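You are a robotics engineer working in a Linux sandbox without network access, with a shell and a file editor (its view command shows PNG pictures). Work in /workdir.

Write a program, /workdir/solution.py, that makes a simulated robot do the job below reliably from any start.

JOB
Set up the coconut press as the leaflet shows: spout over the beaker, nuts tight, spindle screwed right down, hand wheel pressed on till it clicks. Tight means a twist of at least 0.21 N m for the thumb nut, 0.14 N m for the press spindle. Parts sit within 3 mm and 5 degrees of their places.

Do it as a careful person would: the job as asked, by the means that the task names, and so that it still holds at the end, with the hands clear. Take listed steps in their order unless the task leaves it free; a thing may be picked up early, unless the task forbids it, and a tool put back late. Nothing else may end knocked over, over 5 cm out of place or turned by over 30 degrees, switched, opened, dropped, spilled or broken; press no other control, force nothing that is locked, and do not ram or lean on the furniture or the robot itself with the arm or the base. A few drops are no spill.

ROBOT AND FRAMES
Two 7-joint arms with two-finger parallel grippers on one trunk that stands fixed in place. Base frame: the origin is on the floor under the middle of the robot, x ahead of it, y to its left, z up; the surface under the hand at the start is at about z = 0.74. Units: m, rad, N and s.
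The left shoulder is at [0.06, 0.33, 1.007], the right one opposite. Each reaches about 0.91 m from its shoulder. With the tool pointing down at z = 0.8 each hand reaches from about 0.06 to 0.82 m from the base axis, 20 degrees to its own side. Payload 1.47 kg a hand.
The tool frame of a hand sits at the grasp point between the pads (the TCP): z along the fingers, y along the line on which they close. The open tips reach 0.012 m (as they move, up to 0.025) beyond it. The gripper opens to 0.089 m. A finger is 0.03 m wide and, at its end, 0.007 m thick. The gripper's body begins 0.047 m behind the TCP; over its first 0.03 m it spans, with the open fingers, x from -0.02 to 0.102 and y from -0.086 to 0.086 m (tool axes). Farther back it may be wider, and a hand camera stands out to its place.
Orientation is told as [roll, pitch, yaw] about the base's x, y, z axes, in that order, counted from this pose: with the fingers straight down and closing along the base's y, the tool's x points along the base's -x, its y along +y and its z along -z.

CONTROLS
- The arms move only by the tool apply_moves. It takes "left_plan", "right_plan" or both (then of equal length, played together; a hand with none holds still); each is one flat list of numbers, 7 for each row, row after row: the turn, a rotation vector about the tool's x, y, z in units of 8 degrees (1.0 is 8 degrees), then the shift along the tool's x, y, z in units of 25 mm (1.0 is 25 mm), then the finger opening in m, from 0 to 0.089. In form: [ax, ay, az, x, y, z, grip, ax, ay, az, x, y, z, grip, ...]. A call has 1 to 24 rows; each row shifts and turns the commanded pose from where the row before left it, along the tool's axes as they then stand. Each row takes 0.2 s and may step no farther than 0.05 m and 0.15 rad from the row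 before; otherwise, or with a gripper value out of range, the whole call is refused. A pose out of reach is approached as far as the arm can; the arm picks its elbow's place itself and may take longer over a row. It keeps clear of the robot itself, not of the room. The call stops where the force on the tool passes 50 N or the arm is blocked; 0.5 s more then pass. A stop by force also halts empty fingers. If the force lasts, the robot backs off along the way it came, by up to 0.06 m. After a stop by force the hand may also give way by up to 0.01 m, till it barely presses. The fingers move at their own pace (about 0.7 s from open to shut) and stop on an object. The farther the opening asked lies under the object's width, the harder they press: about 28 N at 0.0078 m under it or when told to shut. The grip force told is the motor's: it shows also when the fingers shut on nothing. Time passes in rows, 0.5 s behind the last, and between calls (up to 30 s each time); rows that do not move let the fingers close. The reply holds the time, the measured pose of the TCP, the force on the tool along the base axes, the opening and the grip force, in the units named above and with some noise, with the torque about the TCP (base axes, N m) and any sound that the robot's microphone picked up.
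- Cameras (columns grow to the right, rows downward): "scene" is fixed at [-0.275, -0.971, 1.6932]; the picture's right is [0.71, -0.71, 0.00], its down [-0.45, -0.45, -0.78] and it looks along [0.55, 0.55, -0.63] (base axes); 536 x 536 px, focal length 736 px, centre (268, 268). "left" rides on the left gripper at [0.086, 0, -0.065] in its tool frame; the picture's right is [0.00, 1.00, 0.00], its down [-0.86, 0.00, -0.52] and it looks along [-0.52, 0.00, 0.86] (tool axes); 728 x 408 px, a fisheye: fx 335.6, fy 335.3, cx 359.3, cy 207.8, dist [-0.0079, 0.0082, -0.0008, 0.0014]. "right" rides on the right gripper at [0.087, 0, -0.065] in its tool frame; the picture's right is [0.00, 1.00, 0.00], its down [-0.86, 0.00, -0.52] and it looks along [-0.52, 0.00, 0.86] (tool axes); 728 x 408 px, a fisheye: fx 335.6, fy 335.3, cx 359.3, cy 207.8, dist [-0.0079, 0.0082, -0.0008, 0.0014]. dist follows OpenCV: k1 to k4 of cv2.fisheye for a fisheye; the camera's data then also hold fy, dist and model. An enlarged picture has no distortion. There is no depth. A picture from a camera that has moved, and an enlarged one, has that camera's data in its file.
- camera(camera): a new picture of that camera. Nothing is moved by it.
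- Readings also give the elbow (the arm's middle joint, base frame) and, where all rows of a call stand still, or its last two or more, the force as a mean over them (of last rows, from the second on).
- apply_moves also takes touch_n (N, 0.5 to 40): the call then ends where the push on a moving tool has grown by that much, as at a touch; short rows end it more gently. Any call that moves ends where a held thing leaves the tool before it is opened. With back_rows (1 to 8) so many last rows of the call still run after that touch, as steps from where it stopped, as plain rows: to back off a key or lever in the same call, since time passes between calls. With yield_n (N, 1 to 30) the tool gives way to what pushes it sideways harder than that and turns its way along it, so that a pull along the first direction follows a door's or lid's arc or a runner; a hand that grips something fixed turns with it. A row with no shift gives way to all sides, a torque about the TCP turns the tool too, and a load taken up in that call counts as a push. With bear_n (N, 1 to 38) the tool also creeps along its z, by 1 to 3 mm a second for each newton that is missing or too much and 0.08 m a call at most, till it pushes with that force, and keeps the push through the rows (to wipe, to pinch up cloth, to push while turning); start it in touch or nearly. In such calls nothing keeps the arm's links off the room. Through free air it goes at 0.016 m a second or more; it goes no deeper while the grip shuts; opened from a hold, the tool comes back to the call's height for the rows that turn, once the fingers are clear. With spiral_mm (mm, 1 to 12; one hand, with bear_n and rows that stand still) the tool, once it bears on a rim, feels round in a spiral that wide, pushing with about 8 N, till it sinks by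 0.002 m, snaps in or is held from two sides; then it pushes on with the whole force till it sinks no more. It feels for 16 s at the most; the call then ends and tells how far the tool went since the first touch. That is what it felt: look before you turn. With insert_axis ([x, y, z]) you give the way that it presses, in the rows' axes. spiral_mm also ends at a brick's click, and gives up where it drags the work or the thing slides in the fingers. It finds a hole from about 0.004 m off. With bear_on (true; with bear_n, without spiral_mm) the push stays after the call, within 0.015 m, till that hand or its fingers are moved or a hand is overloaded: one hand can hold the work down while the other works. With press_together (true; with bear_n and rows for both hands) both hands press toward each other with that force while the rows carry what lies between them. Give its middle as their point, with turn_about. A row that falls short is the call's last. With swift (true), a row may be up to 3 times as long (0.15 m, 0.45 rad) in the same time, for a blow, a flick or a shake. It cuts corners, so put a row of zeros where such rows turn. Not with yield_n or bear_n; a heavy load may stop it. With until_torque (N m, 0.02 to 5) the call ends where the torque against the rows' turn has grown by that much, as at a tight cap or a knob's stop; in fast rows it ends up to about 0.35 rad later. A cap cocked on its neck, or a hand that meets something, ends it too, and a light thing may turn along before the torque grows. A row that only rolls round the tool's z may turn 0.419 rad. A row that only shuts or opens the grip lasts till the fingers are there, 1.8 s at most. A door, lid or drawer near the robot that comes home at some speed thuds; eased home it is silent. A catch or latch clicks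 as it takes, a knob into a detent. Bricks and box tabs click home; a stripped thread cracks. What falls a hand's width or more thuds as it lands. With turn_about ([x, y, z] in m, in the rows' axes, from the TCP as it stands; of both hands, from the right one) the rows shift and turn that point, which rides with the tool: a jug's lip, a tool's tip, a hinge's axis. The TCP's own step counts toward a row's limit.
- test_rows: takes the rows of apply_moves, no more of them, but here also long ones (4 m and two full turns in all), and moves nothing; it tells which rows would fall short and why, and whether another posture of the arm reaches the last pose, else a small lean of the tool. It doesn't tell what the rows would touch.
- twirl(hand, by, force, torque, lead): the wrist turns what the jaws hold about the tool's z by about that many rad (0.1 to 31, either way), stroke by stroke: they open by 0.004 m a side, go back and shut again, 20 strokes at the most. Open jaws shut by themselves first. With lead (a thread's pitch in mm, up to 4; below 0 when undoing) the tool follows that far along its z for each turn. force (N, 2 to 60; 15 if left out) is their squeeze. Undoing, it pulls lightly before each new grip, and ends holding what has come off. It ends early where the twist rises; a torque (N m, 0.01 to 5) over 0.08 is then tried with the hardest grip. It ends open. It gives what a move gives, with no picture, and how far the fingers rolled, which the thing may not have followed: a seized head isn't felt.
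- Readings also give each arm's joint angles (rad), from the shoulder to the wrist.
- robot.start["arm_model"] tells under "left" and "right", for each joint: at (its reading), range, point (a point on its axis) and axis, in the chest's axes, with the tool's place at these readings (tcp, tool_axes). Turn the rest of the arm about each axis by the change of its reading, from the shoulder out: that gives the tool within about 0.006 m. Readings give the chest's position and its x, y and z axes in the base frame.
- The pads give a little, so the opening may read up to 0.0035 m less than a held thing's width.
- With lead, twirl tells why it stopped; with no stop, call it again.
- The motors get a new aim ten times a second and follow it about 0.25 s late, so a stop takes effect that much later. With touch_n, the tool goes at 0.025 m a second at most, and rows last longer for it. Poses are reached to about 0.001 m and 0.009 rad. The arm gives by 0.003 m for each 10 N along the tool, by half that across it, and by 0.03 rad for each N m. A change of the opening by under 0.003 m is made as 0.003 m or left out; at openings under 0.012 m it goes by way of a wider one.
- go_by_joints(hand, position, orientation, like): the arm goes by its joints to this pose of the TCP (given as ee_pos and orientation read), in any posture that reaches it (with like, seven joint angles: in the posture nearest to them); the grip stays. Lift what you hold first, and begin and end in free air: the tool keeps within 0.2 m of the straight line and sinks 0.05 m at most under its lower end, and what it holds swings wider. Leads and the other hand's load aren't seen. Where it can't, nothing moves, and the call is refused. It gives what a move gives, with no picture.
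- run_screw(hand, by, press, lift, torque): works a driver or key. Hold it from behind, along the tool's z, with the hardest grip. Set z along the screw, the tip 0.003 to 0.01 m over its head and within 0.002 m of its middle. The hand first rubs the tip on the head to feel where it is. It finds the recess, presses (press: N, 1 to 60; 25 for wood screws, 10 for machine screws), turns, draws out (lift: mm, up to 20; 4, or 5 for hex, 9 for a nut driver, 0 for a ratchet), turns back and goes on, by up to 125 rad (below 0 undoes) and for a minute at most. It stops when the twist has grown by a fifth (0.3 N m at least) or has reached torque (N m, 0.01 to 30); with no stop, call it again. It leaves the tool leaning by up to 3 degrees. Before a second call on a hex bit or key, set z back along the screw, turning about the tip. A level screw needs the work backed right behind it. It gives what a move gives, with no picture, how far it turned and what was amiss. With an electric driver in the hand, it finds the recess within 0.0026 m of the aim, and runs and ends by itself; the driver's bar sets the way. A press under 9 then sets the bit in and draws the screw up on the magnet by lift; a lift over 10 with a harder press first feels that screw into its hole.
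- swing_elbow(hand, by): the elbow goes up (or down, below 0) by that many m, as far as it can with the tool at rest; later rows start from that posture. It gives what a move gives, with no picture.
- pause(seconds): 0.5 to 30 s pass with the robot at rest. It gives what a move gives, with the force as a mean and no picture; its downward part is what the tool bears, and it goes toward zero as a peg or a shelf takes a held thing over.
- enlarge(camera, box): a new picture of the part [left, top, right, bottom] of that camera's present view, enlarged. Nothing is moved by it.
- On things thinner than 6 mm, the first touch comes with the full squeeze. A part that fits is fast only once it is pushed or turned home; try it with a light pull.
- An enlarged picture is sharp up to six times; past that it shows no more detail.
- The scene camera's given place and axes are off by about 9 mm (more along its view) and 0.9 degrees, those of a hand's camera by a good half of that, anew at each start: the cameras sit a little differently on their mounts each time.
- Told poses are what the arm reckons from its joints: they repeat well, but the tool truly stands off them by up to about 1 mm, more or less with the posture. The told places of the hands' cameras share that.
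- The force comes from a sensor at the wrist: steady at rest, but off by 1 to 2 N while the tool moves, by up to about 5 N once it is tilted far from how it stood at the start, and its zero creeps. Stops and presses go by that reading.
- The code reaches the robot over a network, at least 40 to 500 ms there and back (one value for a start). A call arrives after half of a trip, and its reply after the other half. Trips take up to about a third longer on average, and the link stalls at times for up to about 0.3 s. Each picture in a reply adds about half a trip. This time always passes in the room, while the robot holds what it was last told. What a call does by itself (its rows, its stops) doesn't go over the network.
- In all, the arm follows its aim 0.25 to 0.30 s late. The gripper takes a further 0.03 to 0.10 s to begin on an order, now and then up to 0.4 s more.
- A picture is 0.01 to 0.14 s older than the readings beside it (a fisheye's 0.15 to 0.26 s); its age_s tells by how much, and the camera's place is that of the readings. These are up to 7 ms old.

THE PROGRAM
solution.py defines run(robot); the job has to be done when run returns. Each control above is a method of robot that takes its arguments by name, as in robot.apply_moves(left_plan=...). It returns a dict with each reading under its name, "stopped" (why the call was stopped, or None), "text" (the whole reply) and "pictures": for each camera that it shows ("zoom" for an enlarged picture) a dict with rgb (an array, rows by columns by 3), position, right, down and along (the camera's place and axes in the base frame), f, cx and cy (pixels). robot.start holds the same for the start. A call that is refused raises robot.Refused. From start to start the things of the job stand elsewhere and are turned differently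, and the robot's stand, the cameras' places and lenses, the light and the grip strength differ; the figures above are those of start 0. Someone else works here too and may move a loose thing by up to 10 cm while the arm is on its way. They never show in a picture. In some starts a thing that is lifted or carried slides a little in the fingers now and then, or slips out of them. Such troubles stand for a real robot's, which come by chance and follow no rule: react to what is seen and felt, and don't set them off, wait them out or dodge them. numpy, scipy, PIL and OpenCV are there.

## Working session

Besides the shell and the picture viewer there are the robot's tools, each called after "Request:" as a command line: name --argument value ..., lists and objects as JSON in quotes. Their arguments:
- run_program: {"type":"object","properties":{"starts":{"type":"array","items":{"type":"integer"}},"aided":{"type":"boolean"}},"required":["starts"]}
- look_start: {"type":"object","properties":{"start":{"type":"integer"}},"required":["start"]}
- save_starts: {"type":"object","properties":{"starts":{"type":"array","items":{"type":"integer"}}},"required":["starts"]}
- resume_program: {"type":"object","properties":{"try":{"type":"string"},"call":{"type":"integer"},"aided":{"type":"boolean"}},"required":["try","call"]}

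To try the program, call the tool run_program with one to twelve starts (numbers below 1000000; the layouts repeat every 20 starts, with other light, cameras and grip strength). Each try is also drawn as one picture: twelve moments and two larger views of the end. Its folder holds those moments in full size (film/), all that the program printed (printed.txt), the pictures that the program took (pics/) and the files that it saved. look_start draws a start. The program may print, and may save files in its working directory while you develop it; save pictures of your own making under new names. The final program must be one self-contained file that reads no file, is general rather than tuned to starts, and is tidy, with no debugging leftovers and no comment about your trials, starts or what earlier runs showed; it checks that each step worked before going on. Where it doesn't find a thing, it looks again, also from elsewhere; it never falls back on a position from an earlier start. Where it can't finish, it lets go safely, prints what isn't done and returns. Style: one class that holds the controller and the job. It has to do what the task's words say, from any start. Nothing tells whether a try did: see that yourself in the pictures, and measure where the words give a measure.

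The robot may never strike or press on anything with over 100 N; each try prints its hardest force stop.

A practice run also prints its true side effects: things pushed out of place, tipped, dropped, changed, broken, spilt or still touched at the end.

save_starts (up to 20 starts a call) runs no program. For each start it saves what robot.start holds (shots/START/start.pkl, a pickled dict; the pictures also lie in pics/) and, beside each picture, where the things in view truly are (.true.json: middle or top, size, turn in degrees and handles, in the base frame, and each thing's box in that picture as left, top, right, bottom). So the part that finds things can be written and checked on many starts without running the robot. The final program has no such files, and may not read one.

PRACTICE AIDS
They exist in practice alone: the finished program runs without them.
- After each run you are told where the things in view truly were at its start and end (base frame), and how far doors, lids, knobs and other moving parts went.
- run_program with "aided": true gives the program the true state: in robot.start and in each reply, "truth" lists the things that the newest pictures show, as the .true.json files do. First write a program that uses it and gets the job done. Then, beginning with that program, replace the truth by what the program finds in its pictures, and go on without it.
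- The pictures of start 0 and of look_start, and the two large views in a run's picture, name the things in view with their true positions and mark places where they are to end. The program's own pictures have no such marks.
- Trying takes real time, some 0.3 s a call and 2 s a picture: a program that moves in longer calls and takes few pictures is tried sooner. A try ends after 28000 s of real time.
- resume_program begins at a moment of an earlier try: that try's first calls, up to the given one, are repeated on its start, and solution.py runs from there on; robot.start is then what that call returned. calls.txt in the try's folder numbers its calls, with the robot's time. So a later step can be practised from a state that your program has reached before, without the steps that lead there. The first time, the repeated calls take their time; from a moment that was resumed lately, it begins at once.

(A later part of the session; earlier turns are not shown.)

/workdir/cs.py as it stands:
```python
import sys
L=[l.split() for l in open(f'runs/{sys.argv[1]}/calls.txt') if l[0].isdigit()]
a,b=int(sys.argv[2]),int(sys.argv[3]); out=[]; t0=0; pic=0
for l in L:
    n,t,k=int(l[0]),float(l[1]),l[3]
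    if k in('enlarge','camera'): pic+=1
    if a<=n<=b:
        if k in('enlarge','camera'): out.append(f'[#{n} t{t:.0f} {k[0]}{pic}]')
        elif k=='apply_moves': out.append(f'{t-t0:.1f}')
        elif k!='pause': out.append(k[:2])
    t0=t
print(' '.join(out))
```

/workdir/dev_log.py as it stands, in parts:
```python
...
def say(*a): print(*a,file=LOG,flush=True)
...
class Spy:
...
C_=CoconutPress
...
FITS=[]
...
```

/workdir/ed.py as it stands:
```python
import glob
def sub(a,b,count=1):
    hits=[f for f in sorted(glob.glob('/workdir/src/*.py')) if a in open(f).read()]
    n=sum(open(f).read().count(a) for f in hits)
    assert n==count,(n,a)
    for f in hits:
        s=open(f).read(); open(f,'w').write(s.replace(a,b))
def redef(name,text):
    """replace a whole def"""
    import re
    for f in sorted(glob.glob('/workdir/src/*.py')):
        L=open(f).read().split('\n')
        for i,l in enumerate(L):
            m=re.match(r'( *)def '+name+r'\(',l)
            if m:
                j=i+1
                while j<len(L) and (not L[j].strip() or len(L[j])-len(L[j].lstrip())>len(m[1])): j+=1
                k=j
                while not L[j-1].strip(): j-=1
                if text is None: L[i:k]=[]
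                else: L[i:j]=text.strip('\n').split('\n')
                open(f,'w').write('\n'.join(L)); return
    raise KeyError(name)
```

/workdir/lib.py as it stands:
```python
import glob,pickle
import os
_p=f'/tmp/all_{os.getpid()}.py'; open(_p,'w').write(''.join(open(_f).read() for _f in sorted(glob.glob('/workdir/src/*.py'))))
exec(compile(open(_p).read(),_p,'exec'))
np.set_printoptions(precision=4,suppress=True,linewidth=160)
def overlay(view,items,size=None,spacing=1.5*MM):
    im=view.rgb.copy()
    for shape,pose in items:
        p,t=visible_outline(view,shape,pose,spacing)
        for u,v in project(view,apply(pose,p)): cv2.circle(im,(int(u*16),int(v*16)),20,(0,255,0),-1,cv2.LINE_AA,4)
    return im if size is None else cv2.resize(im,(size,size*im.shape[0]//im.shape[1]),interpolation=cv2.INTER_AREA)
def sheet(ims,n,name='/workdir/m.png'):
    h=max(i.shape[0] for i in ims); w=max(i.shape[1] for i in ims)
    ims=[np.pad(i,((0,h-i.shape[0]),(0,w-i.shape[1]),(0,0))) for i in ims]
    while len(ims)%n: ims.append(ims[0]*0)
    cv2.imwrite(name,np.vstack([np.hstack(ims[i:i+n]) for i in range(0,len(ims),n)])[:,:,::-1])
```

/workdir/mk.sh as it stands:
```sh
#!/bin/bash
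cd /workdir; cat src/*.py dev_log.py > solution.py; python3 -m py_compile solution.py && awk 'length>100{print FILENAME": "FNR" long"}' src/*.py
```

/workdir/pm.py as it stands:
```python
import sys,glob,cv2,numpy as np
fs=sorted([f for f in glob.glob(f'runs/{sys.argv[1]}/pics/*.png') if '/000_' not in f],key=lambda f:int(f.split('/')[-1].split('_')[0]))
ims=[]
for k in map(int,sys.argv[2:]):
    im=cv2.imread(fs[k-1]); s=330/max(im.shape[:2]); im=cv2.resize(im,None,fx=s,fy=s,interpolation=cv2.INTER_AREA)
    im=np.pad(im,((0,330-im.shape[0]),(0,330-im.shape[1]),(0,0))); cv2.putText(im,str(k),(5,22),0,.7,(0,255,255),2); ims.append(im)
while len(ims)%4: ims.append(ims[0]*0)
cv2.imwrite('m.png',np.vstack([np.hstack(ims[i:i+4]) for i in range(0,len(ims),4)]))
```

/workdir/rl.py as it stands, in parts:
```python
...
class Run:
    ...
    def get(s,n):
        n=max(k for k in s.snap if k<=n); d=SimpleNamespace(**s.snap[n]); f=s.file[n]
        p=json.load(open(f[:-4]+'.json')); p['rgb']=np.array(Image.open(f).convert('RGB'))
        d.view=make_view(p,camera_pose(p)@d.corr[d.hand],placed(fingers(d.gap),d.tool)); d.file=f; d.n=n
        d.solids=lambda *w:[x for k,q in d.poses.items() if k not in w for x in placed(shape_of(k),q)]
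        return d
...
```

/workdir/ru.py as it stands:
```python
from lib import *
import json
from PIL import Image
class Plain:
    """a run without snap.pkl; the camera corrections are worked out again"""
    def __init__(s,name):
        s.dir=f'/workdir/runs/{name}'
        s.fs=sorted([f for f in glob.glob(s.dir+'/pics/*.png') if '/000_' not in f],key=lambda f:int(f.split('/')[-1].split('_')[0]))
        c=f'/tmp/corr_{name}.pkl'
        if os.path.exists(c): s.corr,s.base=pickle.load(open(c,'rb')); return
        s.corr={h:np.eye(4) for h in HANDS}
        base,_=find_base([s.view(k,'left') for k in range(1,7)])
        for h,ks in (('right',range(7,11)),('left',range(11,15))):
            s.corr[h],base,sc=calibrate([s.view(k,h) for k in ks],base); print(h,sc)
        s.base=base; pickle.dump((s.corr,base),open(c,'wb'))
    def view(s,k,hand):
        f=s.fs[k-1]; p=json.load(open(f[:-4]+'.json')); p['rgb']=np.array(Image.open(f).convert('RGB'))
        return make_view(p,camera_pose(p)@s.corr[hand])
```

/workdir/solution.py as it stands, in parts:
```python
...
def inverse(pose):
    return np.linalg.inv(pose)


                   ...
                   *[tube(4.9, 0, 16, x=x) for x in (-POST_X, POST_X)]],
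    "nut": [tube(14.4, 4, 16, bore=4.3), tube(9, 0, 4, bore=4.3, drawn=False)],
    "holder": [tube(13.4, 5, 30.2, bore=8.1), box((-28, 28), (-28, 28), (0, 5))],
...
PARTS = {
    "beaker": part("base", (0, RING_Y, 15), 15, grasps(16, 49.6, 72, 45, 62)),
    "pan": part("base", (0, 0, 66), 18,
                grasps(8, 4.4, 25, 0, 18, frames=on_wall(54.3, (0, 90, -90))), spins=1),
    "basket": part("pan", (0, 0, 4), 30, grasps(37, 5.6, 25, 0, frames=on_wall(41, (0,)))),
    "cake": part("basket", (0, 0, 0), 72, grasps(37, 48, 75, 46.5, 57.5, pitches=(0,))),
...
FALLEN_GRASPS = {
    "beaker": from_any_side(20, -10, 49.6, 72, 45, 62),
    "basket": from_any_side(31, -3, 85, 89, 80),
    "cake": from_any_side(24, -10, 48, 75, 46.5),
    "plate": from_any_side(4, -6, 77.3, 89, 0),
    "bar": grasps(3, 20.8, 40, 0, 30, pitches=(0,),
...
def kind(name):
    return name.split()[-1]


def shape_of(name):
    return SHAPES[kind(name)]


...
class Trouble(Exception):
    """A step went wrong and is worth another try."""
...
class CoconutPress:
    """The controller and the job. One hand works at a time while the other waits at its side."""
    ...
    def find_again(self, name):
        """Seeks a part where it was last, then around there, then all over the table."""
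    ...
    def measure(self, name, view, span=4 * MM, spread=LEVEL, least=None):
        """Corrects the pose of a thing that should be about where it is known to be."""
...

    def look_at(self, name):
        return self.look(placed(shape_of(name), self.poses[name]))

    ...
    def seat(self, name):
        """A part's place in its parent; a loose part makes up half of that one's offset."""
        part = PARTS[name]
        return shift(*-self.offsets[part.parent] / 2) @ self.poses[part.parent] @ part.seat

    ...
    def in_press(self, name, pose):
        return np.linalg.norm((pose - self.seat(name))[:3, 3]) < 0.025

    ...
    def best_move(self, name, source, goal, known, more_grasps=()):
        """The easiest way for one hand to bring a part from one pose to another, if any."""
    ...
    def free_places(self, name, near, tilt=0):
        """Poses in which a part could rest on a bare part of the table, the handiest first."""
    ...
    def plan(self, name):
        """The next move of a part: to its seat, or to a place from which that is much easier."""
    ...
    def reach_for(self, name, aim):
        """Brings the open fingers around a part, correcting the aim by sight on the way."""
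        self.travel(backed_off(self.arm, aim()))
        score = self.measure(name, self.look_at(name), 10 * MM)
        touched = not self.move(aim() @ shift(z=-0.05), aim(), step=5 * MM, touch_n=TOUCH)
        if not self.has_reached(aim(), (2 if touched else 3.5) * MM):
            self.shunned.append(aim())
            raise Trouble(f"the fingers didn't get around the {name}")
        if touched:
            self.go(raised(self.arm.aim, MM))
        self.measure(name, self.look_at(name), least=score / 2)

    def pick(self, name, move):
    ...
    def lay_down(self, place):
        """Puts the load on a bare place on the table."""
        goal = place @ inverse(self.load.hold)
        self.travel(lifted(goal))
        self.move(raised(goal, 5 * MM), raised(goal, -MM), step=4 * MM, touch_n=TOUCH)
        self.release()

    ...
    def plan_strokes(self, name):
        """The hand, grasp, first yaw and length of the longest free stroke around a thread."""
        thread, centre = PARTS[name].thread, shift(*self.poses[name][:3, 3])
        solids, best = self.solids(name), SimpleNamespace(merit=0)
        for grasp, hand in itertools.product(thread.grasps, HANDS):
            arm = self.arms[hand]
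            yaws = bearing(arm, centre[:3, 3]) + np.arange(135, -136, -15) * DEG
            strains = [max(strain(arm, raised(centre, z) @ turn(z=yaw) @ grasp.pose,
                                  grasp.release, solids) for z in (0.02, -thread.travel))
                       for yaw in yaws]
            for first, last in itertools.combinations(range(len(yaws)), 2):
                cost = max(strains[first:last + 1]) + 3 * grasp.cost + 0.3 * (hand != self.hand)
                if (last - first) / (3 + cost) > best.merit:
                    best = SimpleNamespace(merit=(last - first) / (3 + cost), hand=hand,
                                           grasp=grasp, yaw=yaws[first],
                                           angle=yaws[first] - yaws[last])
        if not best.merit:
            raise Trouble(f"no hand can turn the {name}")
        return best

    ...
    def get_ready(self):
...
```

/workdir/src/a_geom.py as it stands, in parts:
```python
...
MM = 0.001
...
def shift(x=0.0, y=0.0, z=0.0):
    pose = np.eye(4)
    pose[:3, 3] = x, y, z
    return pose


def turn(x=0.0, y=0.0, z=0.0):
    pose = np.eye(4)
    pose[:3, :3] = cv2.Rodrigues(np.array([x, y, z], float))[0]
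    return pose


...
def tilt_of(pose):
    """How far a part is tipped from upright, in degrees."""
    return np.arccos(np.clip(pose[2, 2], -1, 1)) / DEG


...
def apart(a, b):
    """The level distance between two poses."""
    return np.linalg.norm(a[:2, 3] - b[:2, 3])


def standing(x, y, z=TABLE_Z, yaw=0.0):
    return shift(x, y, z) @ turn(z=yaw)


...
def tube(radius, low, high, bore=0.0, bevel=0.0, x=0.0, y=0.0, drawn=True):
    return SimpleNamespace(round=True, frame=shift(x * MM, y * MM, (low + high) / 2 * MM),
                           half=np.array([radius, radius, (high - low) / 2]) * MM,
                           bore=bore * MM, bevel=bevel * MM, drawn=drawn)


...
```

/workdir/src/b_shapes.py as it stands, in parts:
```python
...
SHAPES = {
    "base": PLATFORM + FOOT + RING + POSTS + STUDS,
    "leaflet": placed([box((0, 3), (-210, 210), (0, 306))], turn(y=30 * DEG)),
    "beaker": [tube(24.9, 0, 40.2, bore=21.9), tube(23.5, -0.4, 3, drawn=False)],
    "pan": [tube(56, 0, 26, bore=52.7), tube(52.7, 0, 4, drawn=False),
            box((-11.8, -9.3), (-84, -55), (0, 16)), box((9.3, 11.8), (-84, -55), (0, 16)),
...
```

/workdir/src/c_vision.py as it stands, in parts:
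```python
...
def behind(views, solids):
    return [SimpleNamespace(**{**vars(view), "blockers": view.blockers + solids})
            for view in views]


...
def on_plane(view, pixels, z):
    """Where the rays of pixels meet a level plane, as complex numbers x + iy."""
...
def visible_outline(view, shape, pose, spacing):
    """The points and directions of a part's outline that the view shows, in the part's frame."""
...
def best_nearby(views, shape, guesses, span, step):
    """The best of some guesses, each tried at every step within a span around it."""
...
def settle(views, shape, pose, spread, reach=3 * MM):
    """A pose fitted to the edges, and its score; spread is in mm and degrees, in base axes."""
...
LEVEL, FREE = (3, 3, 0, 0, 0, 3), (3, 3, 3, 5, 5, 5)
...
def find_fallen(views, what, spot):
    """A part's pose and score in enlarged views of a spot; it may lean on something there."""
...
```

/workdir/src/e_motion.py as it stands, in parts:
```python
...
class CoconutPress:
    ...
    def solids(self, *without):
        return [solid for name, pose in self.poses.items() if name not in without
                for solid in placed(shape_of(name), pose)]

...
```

View /workdir/m.png

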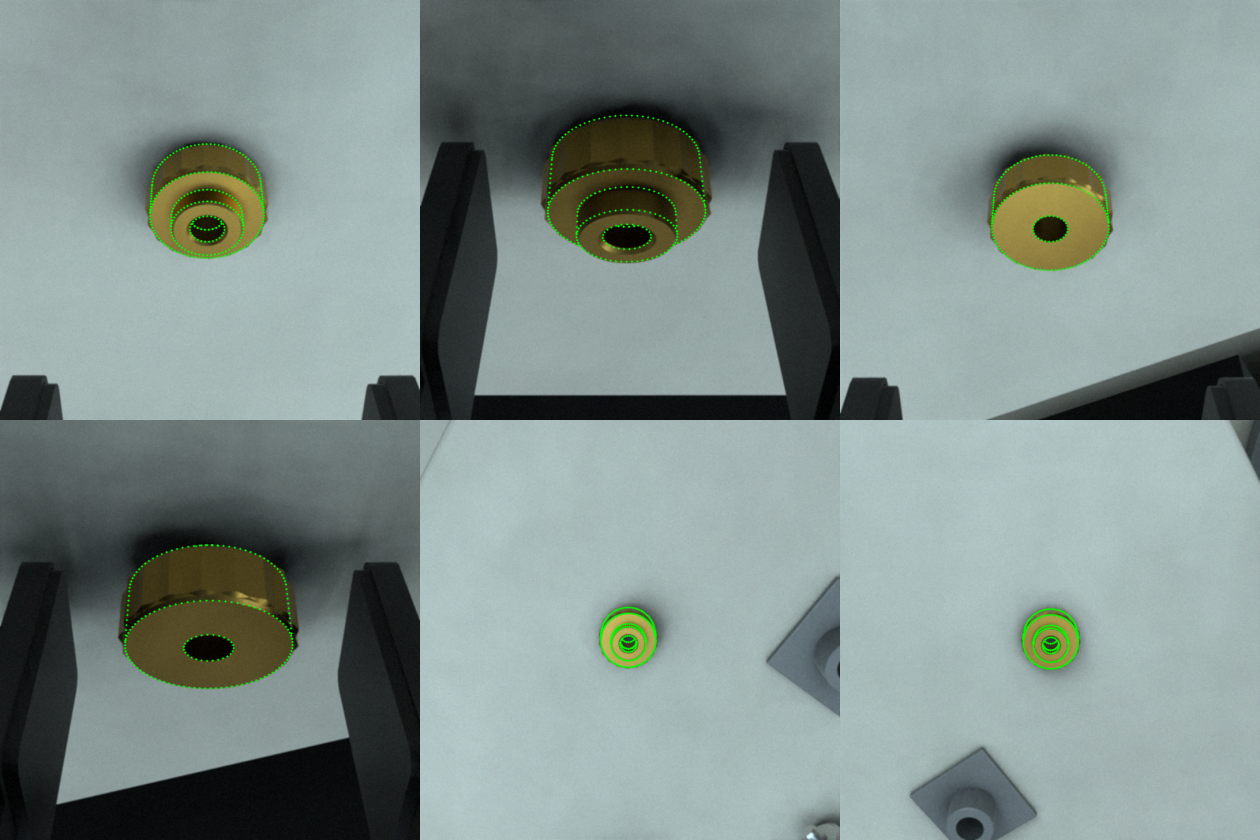

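```bash
cd /workdir && cat > nf2.py <<'E'
from ru import *
from rl import Run
import sys
OLD=SHAPES['nut']; NEW=[tube(14.4,4.3,16,bore=4.3),tube(9,0,6,bore=4.7)]
def both(V,S,p):
    o=[]
    for g in (p,p@shift(z=16*MM)@turn(x=np.pi)):
        q,s=settle(V,S,best_nearby(V,S,[g],6*MM,MM),LEVEL,2*MM); o+=[s,(s-.3)*sum(len(visible_outline(v,S,q,MM)[0]) for v in V)]
    return np.round(o,2)
r=Plain('052_start264')
for ks in ((74,),(75,),(87,88),(89,),(90,),(102,103),(104,),(105,)):
    V=[r.view(k,'right') for k in ks]; c=on_plane(V[0],np.array([V[0].rgb.shape[1::-1]])*np.array([[.5,.51]]),.748)[0]
    p=standing(c.real,c.imag); print(ks,both(V,OLD,p),both(V,NEW,p),end=' ')
    if len(ks)==2:
        for S in (OLD,NEW): SHAPES['nut']=S; q,s=find_fallen(V,'nut',p); print(round(tilt_of(q)),round(s,2),end=' ')
    print()
R=[]
for d in sorted(glob.glob('runs/04[0168]*')):
    try: r=Run(d[5:])
    except Exception as e: continue
    ks=sorted(r.snap)
    for i,n in enumerate(ks[:-1]):
        s=SimpleNamespace(**r.snap[n])
        for name in ('first nut','second nut'):
            p=s.poses.get(name)
            if p is not None and not s.load and 'bar' in s.fitted and name not in s.fitted and 0.05<np.linalg.norm((p-s.tool)[:3,3])<.13 and apart(p,s.tool)<.06 and tilt_of(p)<10:
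                x=r.get(n); V=behind([x.view],x.solids(name)); a=both(V,NEW,p); o=settle(V,OLD,best_nearby(V,OLD,[p],6*MM,MM),LEVEL,2*MM)[1]
                R.append([p[2,3]>.85,o,*a]); 
                if a[2]>.75*a[0] or a[0]<.45: print(d,n,name,R[-1])
R=np.array(R)
for up in (0,1):
    A=R[R[:,0]==up]; print(up,len(A),'old',np.percentile(A[:,1],[0,5,50]),'new',np.percentile(A[:,2],[0,5,50]),'ratio',np.percentile(A[:,4]/A[:,2],[50,95,100]))
E
time python3 nf2.py
```

```text
(74,) [ 0.74 79.86  0.5  32.44] [ 0.76 83.43  0.31  1.93] 
(75,) [ 0.61 56.99  0.49 27.04] [ 0.63 63.59  0.34 10.49] 
(87, 88) [  0.61 117.45   0.5   72.41] [  0.59 117.16   0.34  21.49] 6 0.6 0 0.59 
(89,) [ 0.72 76.44  0.57 44.39] [ 0.69 71.41  0.32  5.95] 
(90,) [  0.12 -33.2    0.44  20.31] [  0.2  -20.09   0.34  10.6 ] 
(102, 103) [  0.62 121.98   0.6  106.08] [  0.59 117.59   0.65 192.74] 0 0.62 180 0.64 
(104,) [ 0.59 52.75  0.71 68.28] [  0.58  51.39   0.72 110.  ] 
(105,) [  0.21 -16.35   0.54  34.72] [  0.19 -22.14   0.53  55.06] 
runs/040_start203 310 first nut [np.True_, np.float64(0.4350810983944401), np.float64(0.41), np.float64(19.68), np.float64(0.39), np.float64(23.28)]
runs/040_start203 399 second nut [np.True_, np.float64(0.4552552738580822), np.float64(0.46), np.float64(29.14), np.float64(0.36), np.float64(16.68)]
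runs/040_start207 308 second nut [np.False_, np.float64(0.0), np.float64(0.0), np.float64(-0.0), np.float64(0.0), np.float64(-0.0)]
runs/040_start207 392 first nut [np.True_, np.float64(0.5675238427142681), np.float64(0.58), np.float64(50.81), np.float64(0.5), np.float64(52.11)]
runs/040_start210 337 first nut [np.True_, np.float64(0.5199075835570809), np.float64(0.52), np.float64(39.78), np.float64(0.47), np.float64(45.62)]
runs/040_start210 425 second nut [np.True_, np.float64(0.5979514692409358), np.float64(0.58), np.float64(50.45), np.float64(0.44), np.float64(37.83)]
runs/040_start211 373 first nut [np.True_, np.float64(0.5182444209172762), np.float64(0.53), np.float64(41.9), np.float64(0.42), np.float64(32.57)]
runs/040_start211 459 second nut [np.True_, np.float64(0.46255768023454685), np.float64(0.47), np.float64(30.8), np.float64(0.47), np.float64(44.69)]
runs/040_start212 365 first nut [np.True_, np.float64(0.5790439756940067), np.float64(0.56), np.float64(48.01), np.float64(0.48), np.float64(46.46)]
runs/040_start212 531 second nut [np.True_, np.float64(0.5418597332854308), np.float64(0.52), np.float64(39.32), np.float64(0.46), np.float64(42.81)]
runs/040_start213 313 first nut [np.True_, np.float64(0.5138737567912153), np.float64(0.51), np.float64(37.76), np.float64(0.43), np.float64(34.16)]
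runs/040_start214 608 first nut [np.True_, np.float64(0.552923343158566), np.float64(0.49), np.float64(35.08), np.float64(0.44), np.float64(37.28)]
runs/040_start214 692 second nut [np.True_, np.float64(0.5577265689044933), np.float64(0.56), np.float64(47.91), np.float64(0.44), np.float64(37.29)]
runs/040_start215 377 first nut [np.True_, np.float64(0.47920288675411454), np.float64(0.47), np.float64(31.86), np.float64(0.37), np.float64(18.4)]
runs/040_start215 468 second nut [np.True_, np.float64(0.5522718599477816), np.float64(0.55), np.float64(45.64), np.float64(0.42), np.float64(31.36)]
runs/040_start216 408 first nut [np.True_, np.float64(0.5416715312456631), np.float64(0.53), np.float64(41.24), np.float64(0.5), np.float64(53.98)]
runs/040_start217 312 first nut [np.True_, np.float64(0.5449294014855217), np.float64(0.5), np.float64(36.86), np.float64(0.43), np.float64(34.89)]
runs/040_start218 307 first nut [np.True_, np.float64(0.5199541692906878), np.float64(0.49), np.float64(34.85), np.float64(0.41), np.float64(27.69)]
runs/040_start218 396 second nut [np.True_, np.float64(0.558481882136613), np.float64(0.53), np.float64(41.23), np.float64(0.43), np.float64(35.38)]
runs/040_start219 402 second nut [np.True_, np.float64(0.5295338873962532), np.float64(0.53), np.float64(42.3), np.float64(0.46), np.float64(41.13)]
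runs/041_start222 325 first nut [np.True_, np.float64(0.5038024358654043), np.float64(0.52), np.float64(39.68), np.float64(0.46), np.float64(41.18)]
runs/041_start222 407 second nut [np.True_, np.float64(0.569380637480323), np.float64(0.57), np.float64(49.0), np.float64(0.5), np.float64(51.3)]
runs/041_start224 307 first nut [np.True_, np.float64(0.5413773914435394), np.float64(0.55), np.float64(45.72), np.float64(0.46), np.float64(41.04)]
runs/041_start225 243 first nut [np.True_, np.float64(0.6172248282053646), np.float64(0.63), np.float64(61.01), np.float64(0.48), np.float64(45.56)]
runs/041_start225 304 first nut [np.True_, np.float64(0.5540261519502502), np.float64(0.55), np.float64(46.0), np.float64(0.5), np.float64(52.29)]
runs/041_start225 398 second nut [np.True_, np.float64(0.6299408679348653), np.float64(0.63), np.float64(59.37), np.float64(0.48), np.float64(46.1)]
runs/041_start226 391 second nut [np.True_, np.float64(0.5298970840410946), np.float64(0.52), np.float64(40.27), np.float64(0.42), np.float64(32.36)]
runs/041_start227 391 second nut [np.False_, np.float64(0.0), np.float64(0.0), np.float64(-0.0), np.float64(0.0), np.float64(-0.0)]
runs/041_start227 474 first nut [np.True_, np.float64(0.568644620522177), np.float64(0.59), np.float64(52.6), np.float64(0.46), np.float64(41.85)]
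runs/041_start228 387 first nut [np.True_, np.float64(0.446957391470153), np.float64(0.45), np.float64(27.76), np.float64(0.41), np.float64(28.8)]
runs/041_start228 483 second nut [np.True_, np.float64(0.5560682996918331), np.float64(0.57), np.float64(48.44), np.float64(0.44), np.float64(37.9)]
runs/041_start229 336 first nut [np.True_, np.float64(0.5626521033792189), np.float64(0.56), np.float64(46.94), np.float64(0.45), np.float64(40.05)]
runs/041_start231 719 second nut [np.True_, np.float64(0.5627436561888177), np.float64(0.55), np.float64(44.76), np.float64(0.46), np.float64(42.68)]
runs/041_start235 308 first nut [np.True_, np.float64(0.5083444026506413), np.float64(0.48), np.float64(32.83), np.float64(0.4), np.float64(26.15)]
runs/041_start235 397 second nut [np.True_, np.float64(0.523537407564869), np.float64(0.54), np.float64(42.6), np.float64(0.43), np.float64(35.06)]
runs/046_start1025 336 first nut [np.True_, np.float64(0.5607178481029609), np.float64(0.58), np.float64(51.73), np.float64(0.46), np.float64(41.8)]
runs/046_start1025 424 second nut [np.True_, np.float64(0.5275337858660222), np.float64(0.53), np.float64(40.96), np.float64(0.47), np.float64(44.38)]
runs/046_start1028 312 first nut [np.True_, np.float64(0.47057187545431195), np.float64(0.47), np.float64(30.02), np.float64(0.4), np.float64(26.11)]
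runs/046_start1089 378 first nut [np.True_, np.float64(0.5116572469888637), np.float64(0.54), np.float64(44.36), np.float64(0.42), np.float64(30.13)]
runs/046_start223 377 first nut [np.True_, np.float64(0.5497825116088245), np.float64(0.57), np.float64(49.59), np.float64(0.48), np.float64(46.32)]
runs/048_start230 637 first nut [np.True_, np.float64(0.5435725478827751), np.float64(0.56), np.float64(46.7), np.float64(0.48), np.float64(46.93)]
runs/048_start230 727 second nut [np.True_, np.float64(0.5544459389616156), np.float64(0.57), np.float64(49.31), np.float64(0.45), np.float64(39.11)]
runs/048_start232 331 first nut [np.True_, np.float64(0.46586668945701404), np.float64(0.51), np.float64(38.34), np.float64(0.49), np.float64(51.1)]
runs/048_start232 420 second nut [np.True_, np.float64(0.5554793534771169), np.float64(0.57), np.float64(49.71), np.float64(0.44), np.float64(36.84)]
runs/048_start233 703 second nut [np.True_, np.float64(0.4241567727048047), np.float64(0.43), np.float64(23.03), np.float64(0.43), np.float64(34.24)]
runs/048_start234 478 second nut [np.True_, np.float64(0.5381675114456562), np.float64(0.56), np.float64(47.27), np.float64(0.43), np.float64(34.1)]
runs/048_start236 401 first nut [np.True_, np.float64(0.5924072461054234), np.float64(0.56), np.float64(45.31), np.float64(0.54), np.float64(61.95)]
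runs/048_start238 308 first nut [np.True_, np.float64(0.40667975682774), np.float64(0.43), np.float64(23.62), np.float64(0.42), np.float64(32.08)]
runs/048_start238 450 second nut [np.True_, np.float64(0.5795034402298085), np.float64(0.57), np.float64(50.49), np.float64(0.44), np.float64(36.25)]
runs/048_start239 411 second nut [np.True_, np.float64(0.4789991059318238), np.float64(0.51), np.float64(39.06), np.float64(0.42), np.float64(32.0)]
runs/048_start240 336 first nut [np.True_, np.float64(0.4959464636490773), np.float64(0.53), np.float64(41.95), np.float64(0.42), np.float64(32.09)]
runs/048_start240 421 second nut [np.True_, np.float64(0.5604106009113669), np.float64(0.55), np.float64(45.76), np.float64(0.42), np.float64(32.8)]
runs/048_start241 401 second nut [np.True_, np.float64(0.5699484460155478), np.float64(0.57), np.float64(48.52), np.float64(0.45), np.float64(38.8)]
runs/048_start242 422 second nut [np.True_, np.float64(0.5619172818881205), np.float64(0.56), np.float64(47.41), np.float64(0.44), np.float64(37.78)]
runs/048_start243 374 first nut [np.True_, np.float64(0.44638419539931906), np.float64(0.48), np.float64(33.08), np.float64(0.43), np.float64(33.35)]
runs/048_start243 459 second nut [np.True_, np.float64(0.3667546130878815), np.float64(0.38), np.float64(14.68), np.float64(0.41), np.float64(29.75)]
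0 90 old [0.     0.6458 0.7365] new [0.   0.65 0.74] ratio [nan nan nan]
1 228 old [0.3668 0.4802 0.6681] new [0.38 0.49 0.66] ratio [0.5448 0.8972 1.0789]/workdir/nf2.py:32: RuntimeWarning: invalid value encountered in divide
  A=R[R[:,0]==up]; print(up,len(A),'old',np.percentile(A[:,1],[0,5,50]),'new',np.percentile(A[:,2],[0,5,50]),'ratio',np.percentile(A[:,4]/A[:,2],[50,95,100]))

real	1m25.596s
user	1m25.243s
sys	0m1.460s
```

```bash
cd /workdir && python3 cs.py 052_start258 66 125; echo; python3 cs.py 052_start259 90 150; echo; python3 cs.py 052_start260 90 150
```

```text
[#67 t117 e14] 19.2 5.5 1.9 go 1.1 5.5 2.9 [#76 t158 e15] 3.9 2.8 3.2 4.7 go 2.7 1.1 1.1 [#86 t180 c16] 2.9 1.1 [#90 t185 c17] 1.2 2.7 [#94 t191 c18] 1.5 3.9 go 2.6 1.1 [#101 t202 c19] 2.9 1.1 [#105 t207 c20] 2.9 1.2 [#109 t213 c21] 11.7 1.1 [#113 t227 e22] 1.4 5.5 2.9 [#118 t238 e23] 7.7 1.2 [#122 t248 c24] 4.5 1.1

[#91 t195 e19] 1.8 1.5 1.5 1.3 [#97 t203 e20] 1.8 1.6 1.4 1.3 [#103 t211 e21] 1.9 1.7 1.4 3.1 [#109 t220 e22] 2.7 4.2 1.3 [#114 t230 e23] 4.7 3.3 3.2 3.4 go 2.8 1.3 1.8 [#124 t254 c24] 3.1 1.3 [#128 t261 c25] 1.5 3.0 [#132 t267 c26] 1.7 4.1 go 2.7 1.3 [#139 t280 c27] 3.1 1.3 [#143 t286 c28] 1.6 3.0 [#147 t292 c29] 7.1 4.0 go

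[#91 t198 e18] 1.9 2.2 1.3 1.3 [#97 t207 e19] 1.7 1.6 1.3 3.1 [#103 t216 e20] 4.3 3.7 go 1.6 5.7 1.5 3.1 [#112 t239 e21] 4.8 3.1 3.3 4.7 go 3.2 1.2 1.7 [#122 t264 c22] 3.1 1.3 [#126 t270 c23] 3.1 1.4 [#130 t277 c24] 1.7 4.2 go 2.6 1.3 1.3 [#138 t291 c25] 1.6 2.9 [#142 t297 c26] 1.6 2.9 [#146 t303 c27] 6.9 4.1 go 4.5
```

```bash
cd /workdir && python3 pm.py 052_start258 15 22 24 25 && cp m.png /tmp/a.png && python3 pm.py 052_start259 23 30 32 33 && cp m.png /tmp/b.png && python3 pm.py 052_start260 21 28 30 31 && python3 -c "
import cv2,numpy as np
cv2.imwrite('m.png',np.vstack([cv2.imread(f) for f in('/tmp/a.png','/tmp/b.png','m.png')]))"; python3 cs.py 052_start259 147 175; python3 cs.py 052_start260 146 175;  python3 cs.py 052_start261 66 125
```

```text
[#147 t292 c29] 7.1 4.0 go 4.2 1.4 [#154 t312 e30] 1.6 5.8 3.1 [#159 t324 e31] 9.3 4.6 [#163 t340 c32] 1.6 4.5 [#167 t348 c33] 6.0 2.9 1.2 [#172 t360 c34] 24.8 2.9 1.3
[#146 t303 c27] 6.9 4.1 go 4.5 1.5 [#153 t323 e28] 1.6 4.1 [#157 t331 e29] 9.2 5.8 2.6 [#162 t350 c30] 1.6 4.5 [#166 t358 c31] 1.5 4.6 [#170 t366 c32] 19.6 2.0 [#174 t389 e33] 1.6
[#67 t111 e14] 18.0 5.4 2.1 go 1.0 5.5 1.5 2.8 [#77 t152 e15] 4.3 [#80 t158 e16] 1.4 1.2 1.5 3.9 1.2 [#87 t168 e17] 2.1 [#90 t171 e18] 1.7 2.0 1.0 2.9 [#96 t180 e19] 4.0 4.6 go 1.5 4.9 2.8 [#104 t200 e20] 4.9 [#107 t206 c21] 1.6 1.3 1.5 6.4 2.0 [#114 t220 c22] 2.3 [#117 t224 c23] 1.9 2.2 1.1 2.8 [#123 t233 e24] 2.7 4.9
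```

View /workdir/m.png

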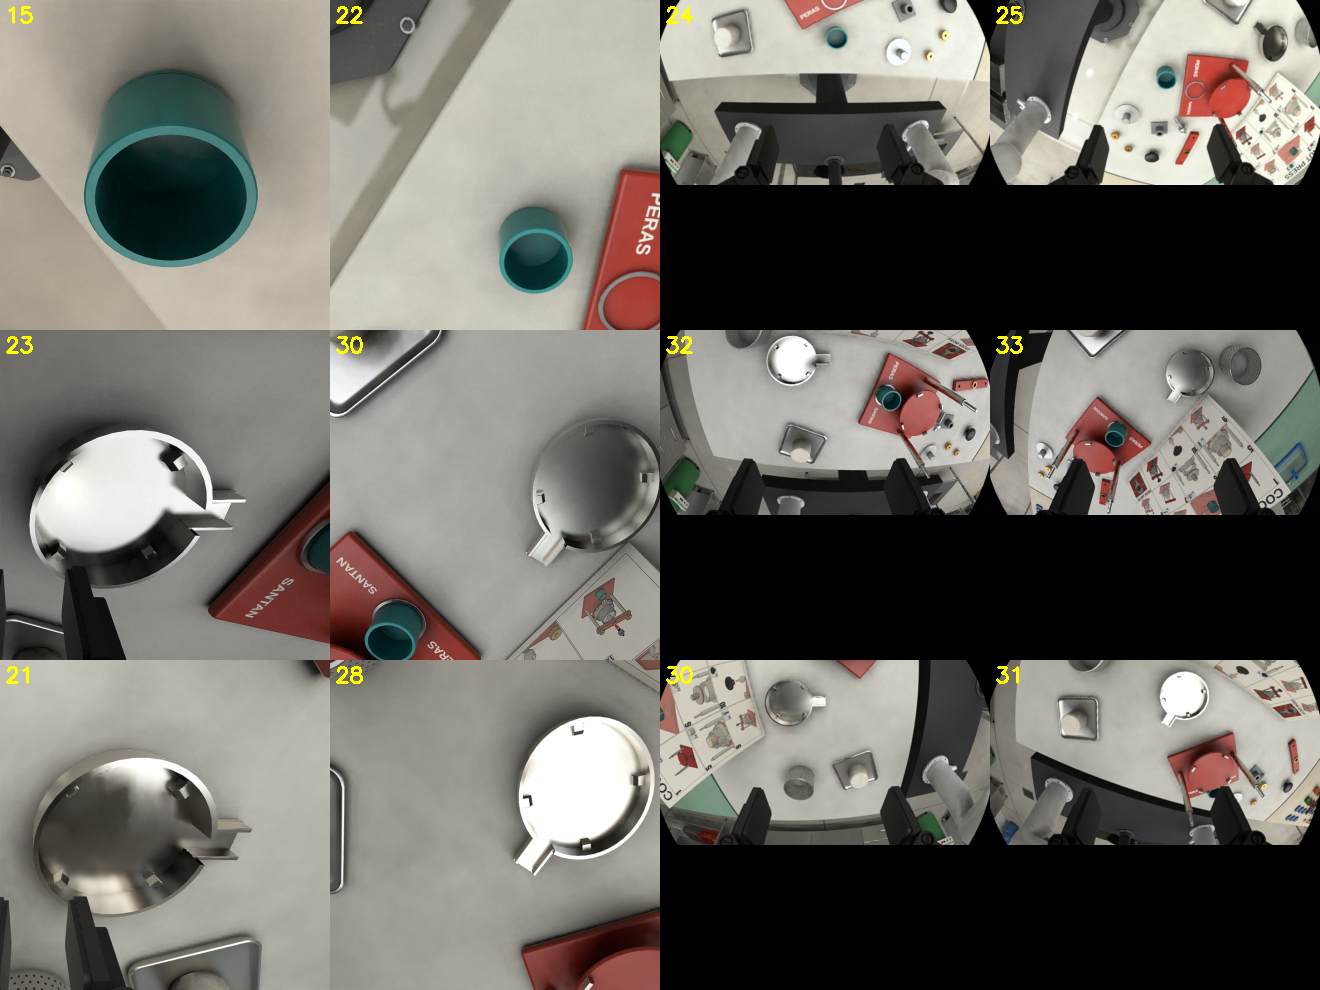

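```bash
cd /workdir && python3 - <<'E'
from ed import *
sub('"nut": [tube(14.4, 4, 16, bore=4.3), tube(9, 0, 4, bore=4.3, drawn=False)],','"nut": [tube(14.4, 4.3, 16, bore=4.3), tube(9, 0, 6, bore=4.7)],')
sub('''        score = self.measure(name, self.look_at(name), 10 * MM)
''','''        view = self.look_at(name)
        score = self.measure(name, view, 10 * MM)
        if kind(name) == "nut" and not self.in_press(name, self.poses[name]):
            self.check_way_up(name, view, score)
''')
sub('''    def look_at(self, name):
''','''    def check_way_up(self, name, view, score):
        """Tries a nut's shape the other way up in a close view: only its collar tells the ends."""
        views, shape = behind([view], self.solids(name)), shape_of(name)
        flipped = self.poses[name] @ shift(z=16 * MM) @ turn(x=np.pi)
        pose, other = settle(views, shape, best_nearby(views, shape, [flipped], 6 * MM, MM), LEVEL)
        if other > 1.05 * score:
            self.poses[name] = pose
            self.unsure.discard(name)
            raise Trouble(f"the {name} lies the other way up")

    def look_at(self, name):
''')
sub('''        thread, centre = PARTS[name].thread, shift(*self.poses[name][:3, 3])
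''','''        thread, centre = PARTS[name].thread, shift(*self.poses[name][:2, 3], self.seat(name)[2, 3])
''')
E
cat > dev_flip.py <<'E'


def check_way_up(j,name,view,score,_f=C_.check_way_up):
    try: _f(j,name,view,score)
    finally: OUT.append(f'(close {score:.2f}/{FITS[-1][:4]})')
C_.check_way_up=check_way_up
OUT=[]
def run(robot):
    spy=Spy(robot); spy.job=j=CoconutPress(spy)
    def again(n):
        was=j.poses[n]; j.find_again(n); p=j.poses[n]
        t=min([t for t in TRUTH['now'] if t['name'].endswith('nut')],key=lambda t:np.linalg.norm(p[:3,3]-t['centre']))
        OUT.append(f"seen {tilt_of(p):.0f} true {t['tilt']} axis {tilt_of(inverse(was)@p):.0f};")
    try:
        j.get_ready(); n='first nut'
        for tilt in (90,180):
            moves=[j.best_move(n,j.poses[n],p,{},FALLEN_GRASPS['nut']) for p in itertools.islice(j.free_places(n,j.poses[n],tilt),8)]
            m=min(moves,key=lambda m:m.cost); assert m.cost<np.inf
            j.pick(n,m); j.lay_down(m.goal@m.give); again(n)
        for _ in range(4):
            if tilt_of(j.poses[n])<25: break
            m=j.plan(n); j.pick(n,m); j.lay_down(m.goal@m.give); again(n)
    except Exception: say(traceback.format_exc()); print(traceback.format_exc()[-300:])
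    print(*OUT)
    pickle.dump(SNAP,open('snap.pkl','wb'))
E
./mk.sh && cat dev_flip.py >> solution.py && python3 -m py_compile solution.py
```

```text
(no output)
```

Request:
run_program --starts '[264,256,252,231,238,214]' --aided true

```text
start 264: the program ran to its end; ended at 107 s after 67 calls; force stops 0; side effects: none; picture: runs/053_start264/film.png
truly, at the start (base frame, m): coconut press base middle [0.509, -0.066, 0.838], turned 79.0 degrees; milk beaker middle [0.369, 0.141, 0.76], turned -9.0 degrees; spout pan middle [0.558, 0.164, 0.753], turned -110.0 degrees; press basket middle [0.551, 0.345, 0.771], turned 91.0 degrees; grated coconut cake middle [0.367, 0.275, 0.768], turned -100.0 degrees; pressing plate middle [0.335, 0.023, 0.759], turned 7.0 degrees; cross bar middle [0.745, -0.332, 0.75], turned 19.0 degrees; thumb nut middle [0.409, -0.293, 0.748], turned -152.0 degrees; thumb nut middle [0.334, -0.459, 0.748], turned -55.0 degrees; press spindle middle [0.569, -0.345, 0.752], turned -15.0 degrees; hand wheel middle [0.463, -0.476, 0.756], turned 26.0 degrees; coconut dish middle [0.367, 0.275, 0.745], turned -100.0 degrees; leaflet middle [0.787, 0.028, 0.873], turned -87.0 degrees; spindle holder middle [0.475, -0.26, 0.755], turned -90.0 degrees
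truly, at the end (base frame, m): coconut press base middle [0.509, -0.066, 0.838], turned 79.0 degrees; milk beaker middle [0.369, 0.141, 0.76], turned -9.0 degrees; spout pan middle [0.558, 0.164, 0.753], turned -110.0 degrees; press basket middle [0.551, 0.345, 0.771], turned 91.0 degrees; grated coconut cake middle [0.367, 0.275, 0.768], turned -100.0 degrees; pressing plate middle [0.335, 0.023, 0.759], turned 7.0 degrees; cross bar middle [0.745, -0.332, 0.75], turned 19.0 degrees; thumb nut middle [0.409, -0.293, 0.748], turned -152.0 degrees; thumb nut middle [0.334, -0.459, 0.748], turned -55.0 degrees; press spindle middle [0.569, -0.345, 0.752], turned -15.0 degrees; hand wheel middle [0.463, -0.476, 0.756], turned 26.0 degrees; spindle holder middle [0.475, -0.26, 0.755], turned -90.0 degrees; leaflet middle [0.787, 0.028, 0.873], turned -87.0 degrees
Traceback (most recent call last):
  File "solution.py", line 2007, in run
    m=min(moves,key=lambda m:m.cost); assert m.cost<np.inf
                                             ^^^^^^^^^^^^^
AssertionError

start 256: the program ran to its end; ended at 125 s after 67 calls; force stops 0; side effects: none; picture: runs/053_start256/film.png
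truly, at the start (base frame, m): coconut press base middle [0.599, 0.025, 0.838], turned -27.0 degrees; milk beaker middle [0.411, 0.14, 0.76], turned -97.0 degrees; spout pan middle [0.669, 0.246, 0.753], turned 180.0 degrees; press basket middle [0.713, 0.447, 0.771], turned 3.0 degrees; grated coconut cake middle [0.531, 0.254, 0.768], turned -84.0 degrees; pressing plate middle [0.403, -0.139, 0.759], turned -84.0 degrees; cross bar middle [0.776, -0.303, 0.75], turned -132.0 degrees; thumb nut middle [0.432, -0.319, 0.748], turned 79.0 degrees; thumb nut middle [0.519, -0.439, 0.748], turned 127.0 degrees; press spindle middle [0.619, -0.14, 0.752], turned 153.0 degrees; hand wheel middle [0.505, -0.299, 0.756], turned 38.0 degrees; spindle holder middle [0.575, -0.21, 0.755], turned -90.0 degrees; coconut dish middle [0.531, 0.254, 0.745], turned -84.0 degrees
truly, at the end (base frame, m): coconut press base middle [0.599, 0.025, 0.838], turned -27.0 degrees; milk beaker middle [0.411, 0.14, 0.76], turned -97.0 degrees; spout pan middle [0.669, 0.246, 0.753], turned 180.0 degrees; press basket middle [0.713, 0.447, 0.771], turned 3.0 degrees; grated coconut cake middle [0.531, 0.254, 0.768], turned -84.0 degrees; pressing plate middle [0.403, -0.139, 0.759], turned -84.0 degrees; cross bar middle [0.776, -0.303, 0.75], turned -132.0 degrees; thumb nut middle [0.432, -0.319, 0.748], turned 79.0 degrees; thumb nut middle [0.519, -0.439, 0.748], turned 127.0 degrees; press spindle middle [0.619, -0.14, 0.752], turned 153.0 degrees; hand wheel middle [0.505, -0.299, 0.756], turned 38.0 degrees; spindle holder middle [0.575, -0.21, 0.755], turned -90.0 degrees; coconut dish middle [0.531, 0.254, 0.745], turned -84.0 degrees; leaflet middle [0.869, 0.125, 0.873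], turned -84.0 degrees
Traceback (most recent call last):
  File "solution.py", line 2007, in run
    m=min(moves,key=lambda m:m.cost); assert m.cost<np.inf
                                             ^^^^^^^^^^^^^
AssertionError

start 252: the program ran to its end; ended at 125 s after 67 calls; force stops 0; side effects: none; picture: runs/053_start252/film.png
truly, at the start (base frame, m): coconut press base middle [0.457, 0.026, 0.838], turned -10.0 degrees; milk beaker middle [0.399, 0.264, 0.76], turned 97.0 degrees; spout pan middle [0.558, 0.294, 0.753], turned -117.0 degrees; press basket middle [0.561, 0.47, 0.771], turned 47.0 degrees; grated coconut cake middle [0.376, 0.42, 0.768], turned -91.0 degrees; pressing plate middle [0.352, -0.176, 0.759], turned -90.0 degrees; cross bar middle [0.608, -0.293, 0.75], turned -63.0 degrees; thumb nut middle [0.365, -0.293, 0.748], turned 86.0 degrees; thumb nut middle [0.366, -0.4, 0.748], turned -33.0 degrees; press spindle middle [0.493, -0.171, 0.756], turned -70.0 degrees; hand wheel middle [0.499, -0.281, 0.756], turned -98.0 degrees; spindle holder middle [0.507, -0.146, 0.755], turned -84.0 degrees; coconut dish middle [0.376, 0.42, 0.745], turned -91.0 degrees; leaflet middle [0.792, 0.085, 0.873], turned -98.0 degrees
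truly, at the end (base frame, m): coconut press base middle [0.457, 0.026, 0.838], turned -10.0 degrees; milk beaker middle [0.399, 0.264, 0.76], turned 97.0 degrees; spout pan middle [0.558, 0.294, 0.753], turned -117.0 degrees; press basket middle [0.561, 0.47, 0.771], turned 47.0 degrees; grated coconut cake middle [0.376, 0.42, 0.768], turned -91.0 degrees; pressing plate middle [0.352, -0.176, 0.759], turned -90.0 degrees; cross bar middle [0.608, -0.293, 0.75], turned -63.0 degrees; thumb nut middle [0.365, -0.293, 0.748], turned 86.0 degrees; thumb nut middle [0.366, -0.4, 0.748], turned -33.0 degrees; press spindle middle [0.493, -0.171, 0.756], turned -70.0 degrees; hand wheel middle [0.499, -0.281, 0.756], turned -98.0 degrees; spindle holder middle [0.507, -0.146, 0.755], turned -84.0 degrees; leaflet middle [0.792, 0.085, 0.873], turned -98.0 degrees
Traceback (most recent call last):
  File "solution.py", line 2007, in run
    m=min(moves,key=lambda m:m.cost); assert m.cost<np.inf
                                             ^^^^^^^^^^^^^
AssertionError

start 231: the program ran to its end; ended at 115 s after 67 calls; force stops 0; side effects: none; picture: runs/053_start231/film.png
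truly, at the start (base frame, m): coconut press base middle [0.546, -0.001, 0.838], turned -95.0 degrees; milk beaker middle [0.393, 0.074, 0.76], turned -172.0 degrees; spout pan middle [0.616, 0.211, 0.753], turned -59.0 degrees; press basket middle [0.639, 0.361, 0.771], turned -86.0 degrees; grated coconut cake middle [0.406, 0.387, 0.768], turned -110.0 degrees; pressing plate middle [0.656, -0.248, 0.759], turned -109.0 degrees; cross bar middle [0.577, -0.146, 0.75], turned 177.0 degrees; thumb nut middle [0.386, -0.2, 0.748], turned -4.0 degrees; thumb nut middle [0.377, -0.354, 0.748], turned 174.0 degrees; press spindle middle [0.432, -0.301, 0.752], turned 109.0 degrees; hand wheel middle [0.53, -0.332, 0.756], turned 133.0 degrees; coconut dish middle [0.406, 0.387, 0.745], turned -110.0 degrees; spindle holder middle [0.525, -0.21, 0.755], turned -90.0 degrees
truly, at the end (base frame, m): coconut press base middle [0.546, -0.001, 0.838], turned -95.0 degrees; milk beaker middle [0.393, 0.074, 0.76], turned -172.0 degrees; spout pan middle [0.616, 0.211, 0.753], turned -59.0 degrees; press basket middle [0.639, 0.361, 0.771], turned -86.0 degrees; grated coconut cake middle [0.406, 0.387, 0.768], turned -110.0 degrees; pressing plate middle [0.656, -0.248, 0.759], turned -109.0 degrees; cross bar middle [0.577, -0.146, 0.75], turned 177.0 degrees; thumb nut middle [0.386, -0.2, 0.748], turned -4.0 degrees; thumb nut middle [0.377, -0.354, 0.748], turned 174.0 degrees; press spindle middle [0.432, -0.301, 0.752], turned 109.0 degrees; hand wheel middle [0.53, -0.332, 0.756], turned 133.0 degrees; spindle holder middle [0.525, -0.21, 0.755], turned -90.0 degrees; leaflet middle [0.834, 0.089, 0.873], turned -86.0 degrees
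Traceback (most recent call last):
  File "solution.py", line 2007, in run
    m=min(moves,key=lambda m:m.cost); assert m.cost<np.inf
                                             ^^^^^^^^^^^^^
AssertionError

start 238: the program ran to its end; ended at 107 s after 67 calls; force stops 0; side effects: none; picture: runs/053_start238/film.png
truly, at the start (base frame, m): coconut press base middle [0.552, 0.055, 0.838], turned -62.0 degrees; milk beaker middle [0.351, 0.047, 0.76], turned 114.0 degrees; spout pan middle [0.607, 0.286, 0.753], turned -88.0 degrees; press basket middle [0.72, 0.421, 0.771], turned 11.0 degrees; grated coconut cake middle [0.427, 0.294, 0.768], turned -88.0 degrees; pressing plate middle [0.372, -0.155, 0.759], turned -110.0 degrees; cross bar middle [0.649, -0.208, 0.75], turned 110.0 degrees; thumb nut middle [0.374, -0.264, 0.748], turned 143.0 degrees; thumb nut middle [0.446, -0.308, 0.748], turned -46.0 degrees; press spindle middle [0.543, -0.105, 0.752], turned -95.0 degrees; hand wheel middle [0.543, -0.297, 0.756], turned -59.0 degrees; coconut dish middle [0.427, 0.294, 0.745], turned -88.0 degrees; spindle holder middle [0.492, -0.157, 0.755], turned -58.0 degrees
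truly, at the end (base frame, m): coconut press base middle [0.552, 0.055, 0.838], turned -62.0 degrees; milk beaker middle [0.351, 0.047, 0.76], turned 114.0 degrees; spout pan middle [0.607, 0.286, 0.753], turned -88.0 degrees; press basket middle [0.72, 0.421, 0.771], turned 11.0 degrees; grated coconut cake middle [0.427, 0.294, 0.768], turned -88.0 degrees; pressing plate middle [0.372, -0.155, 0.759], turned -110.0 degrees; cross bar middle [0.649, -0.208, 0.75], turned 110.0 degrees; thumb nut middle [0.374, -0.264, 0.748], turned 143.0 degrees; thumb nut middle [0.446, -0.308, 0.748], turned -46.0 degrees; press spindle middle [0.543, -0.105, 0.752], turned -95.0 degrees; hand wheel middle [0.543, -0.297, 0.756], turned -59.0 degrees; spindle holder middle [0.492, -0.157, 0.755], turned -58.0 degrees; coconut dish middle [0.427, 0.294, 0.745], turned -88.0 degrees; leaflet middle [0.849, 0.04, 0.873], turned -82.0 degrees
Traceback (most recent call last):
  File "solution.py", line 2007, in run
    m=min(moves,key=lambda m:m.cost); assert m.cost<np.inf
                                             ^^^^^^^^^^^^^
AssertionError

start 214: the program ran to its end; ended at 113 s after 67 calls; force stops 0; side effects: none; picture: runs/053_start214/film.png
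truly, at the start (base frame, m): coconut press base middle [0.478, 0.042, 0.838], turned 44.0 degrees; milk beaker middle [0.333, 0.256, 0.76], turned -179.0 degrees; spout pan middle [0.501, 0.278, 0.753], turned -93.0 degrees; press basket middle [0.619, 0.477, 0.771], turned 83.0 degrees; grated coconut cake middle [0.4, 0.45, 0.768], turned -66.0 degrees; pressing plate middle [0.334, -0.451, 0.759], turned -9.0 degrees; cross bar middle [0.637, -0.306, 0.75], turned 134.0 degrees; thumb nut middle [0.377, -0.213, 0.748], turned 144.0 degrees; thumb nut middle [0.36, -0.294, 0.748], turned -116.0 degrees; press spindle middle [0.493, -0.287, 0.752], turned 1.0 degrees; hand wheel middle [0.432, -0.358, 0.756], turned -155.0 degrees; spindle holder middle [0.475, -0.16, 0.755], turned -90.0 degrees; leaflet middle [0.792, 0.032, 0.873], turned -78.0 degrees; coconut dish middle [0.4, 0.45, 0.745], turned -66.0 degrees
truly, at the end (base frame, m): coconut press base middle [0.478, 0.042, 0.838], turned 44.0 degrees; milk beaker middle [0.333, 0.256, 0.76], turned -179.0 degrees; spout pan middle [0.501, 0.278, 0.753], turned -93.0 degrees; press basket middle [0.619, 0.477, 0.771], turned 83.0 degrees; grated coconut cake middle [0.4, 0.45, 0.768], turned -66.0 degrees; pressing plate middle [0.334, -0.451, 0.759], turned -9.0 degrees; cross bar middle [0.637, -0.306, 0.75], turned 134.0 degrees; thumb nut middle [0.377, -0.213, 0.748], turned 144.0 degrees; thumb nut middle [0.36, -0.294, 0.748], turned -116.0 degrees; press spindle middle [0.493, -0.287, 0.752], turned 1.0 degrees; hand wheel middle [0.432, -0.358, 0.756], turned -155.0 degrees; spindle holder middle [0.475, -0.16, 0.755], turned -90.0 degrees; leaflet middle [0.792, 0.032, 0.873], turned -78.0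 degrees
Traceback (most recent call last):
  File "solution.py", line 2007, in run
    m=min(moves,key=lambda m:m.cost); assert m.cost<np.inf
                                             ^^^^^^^^^^^^^
AssertionError
```

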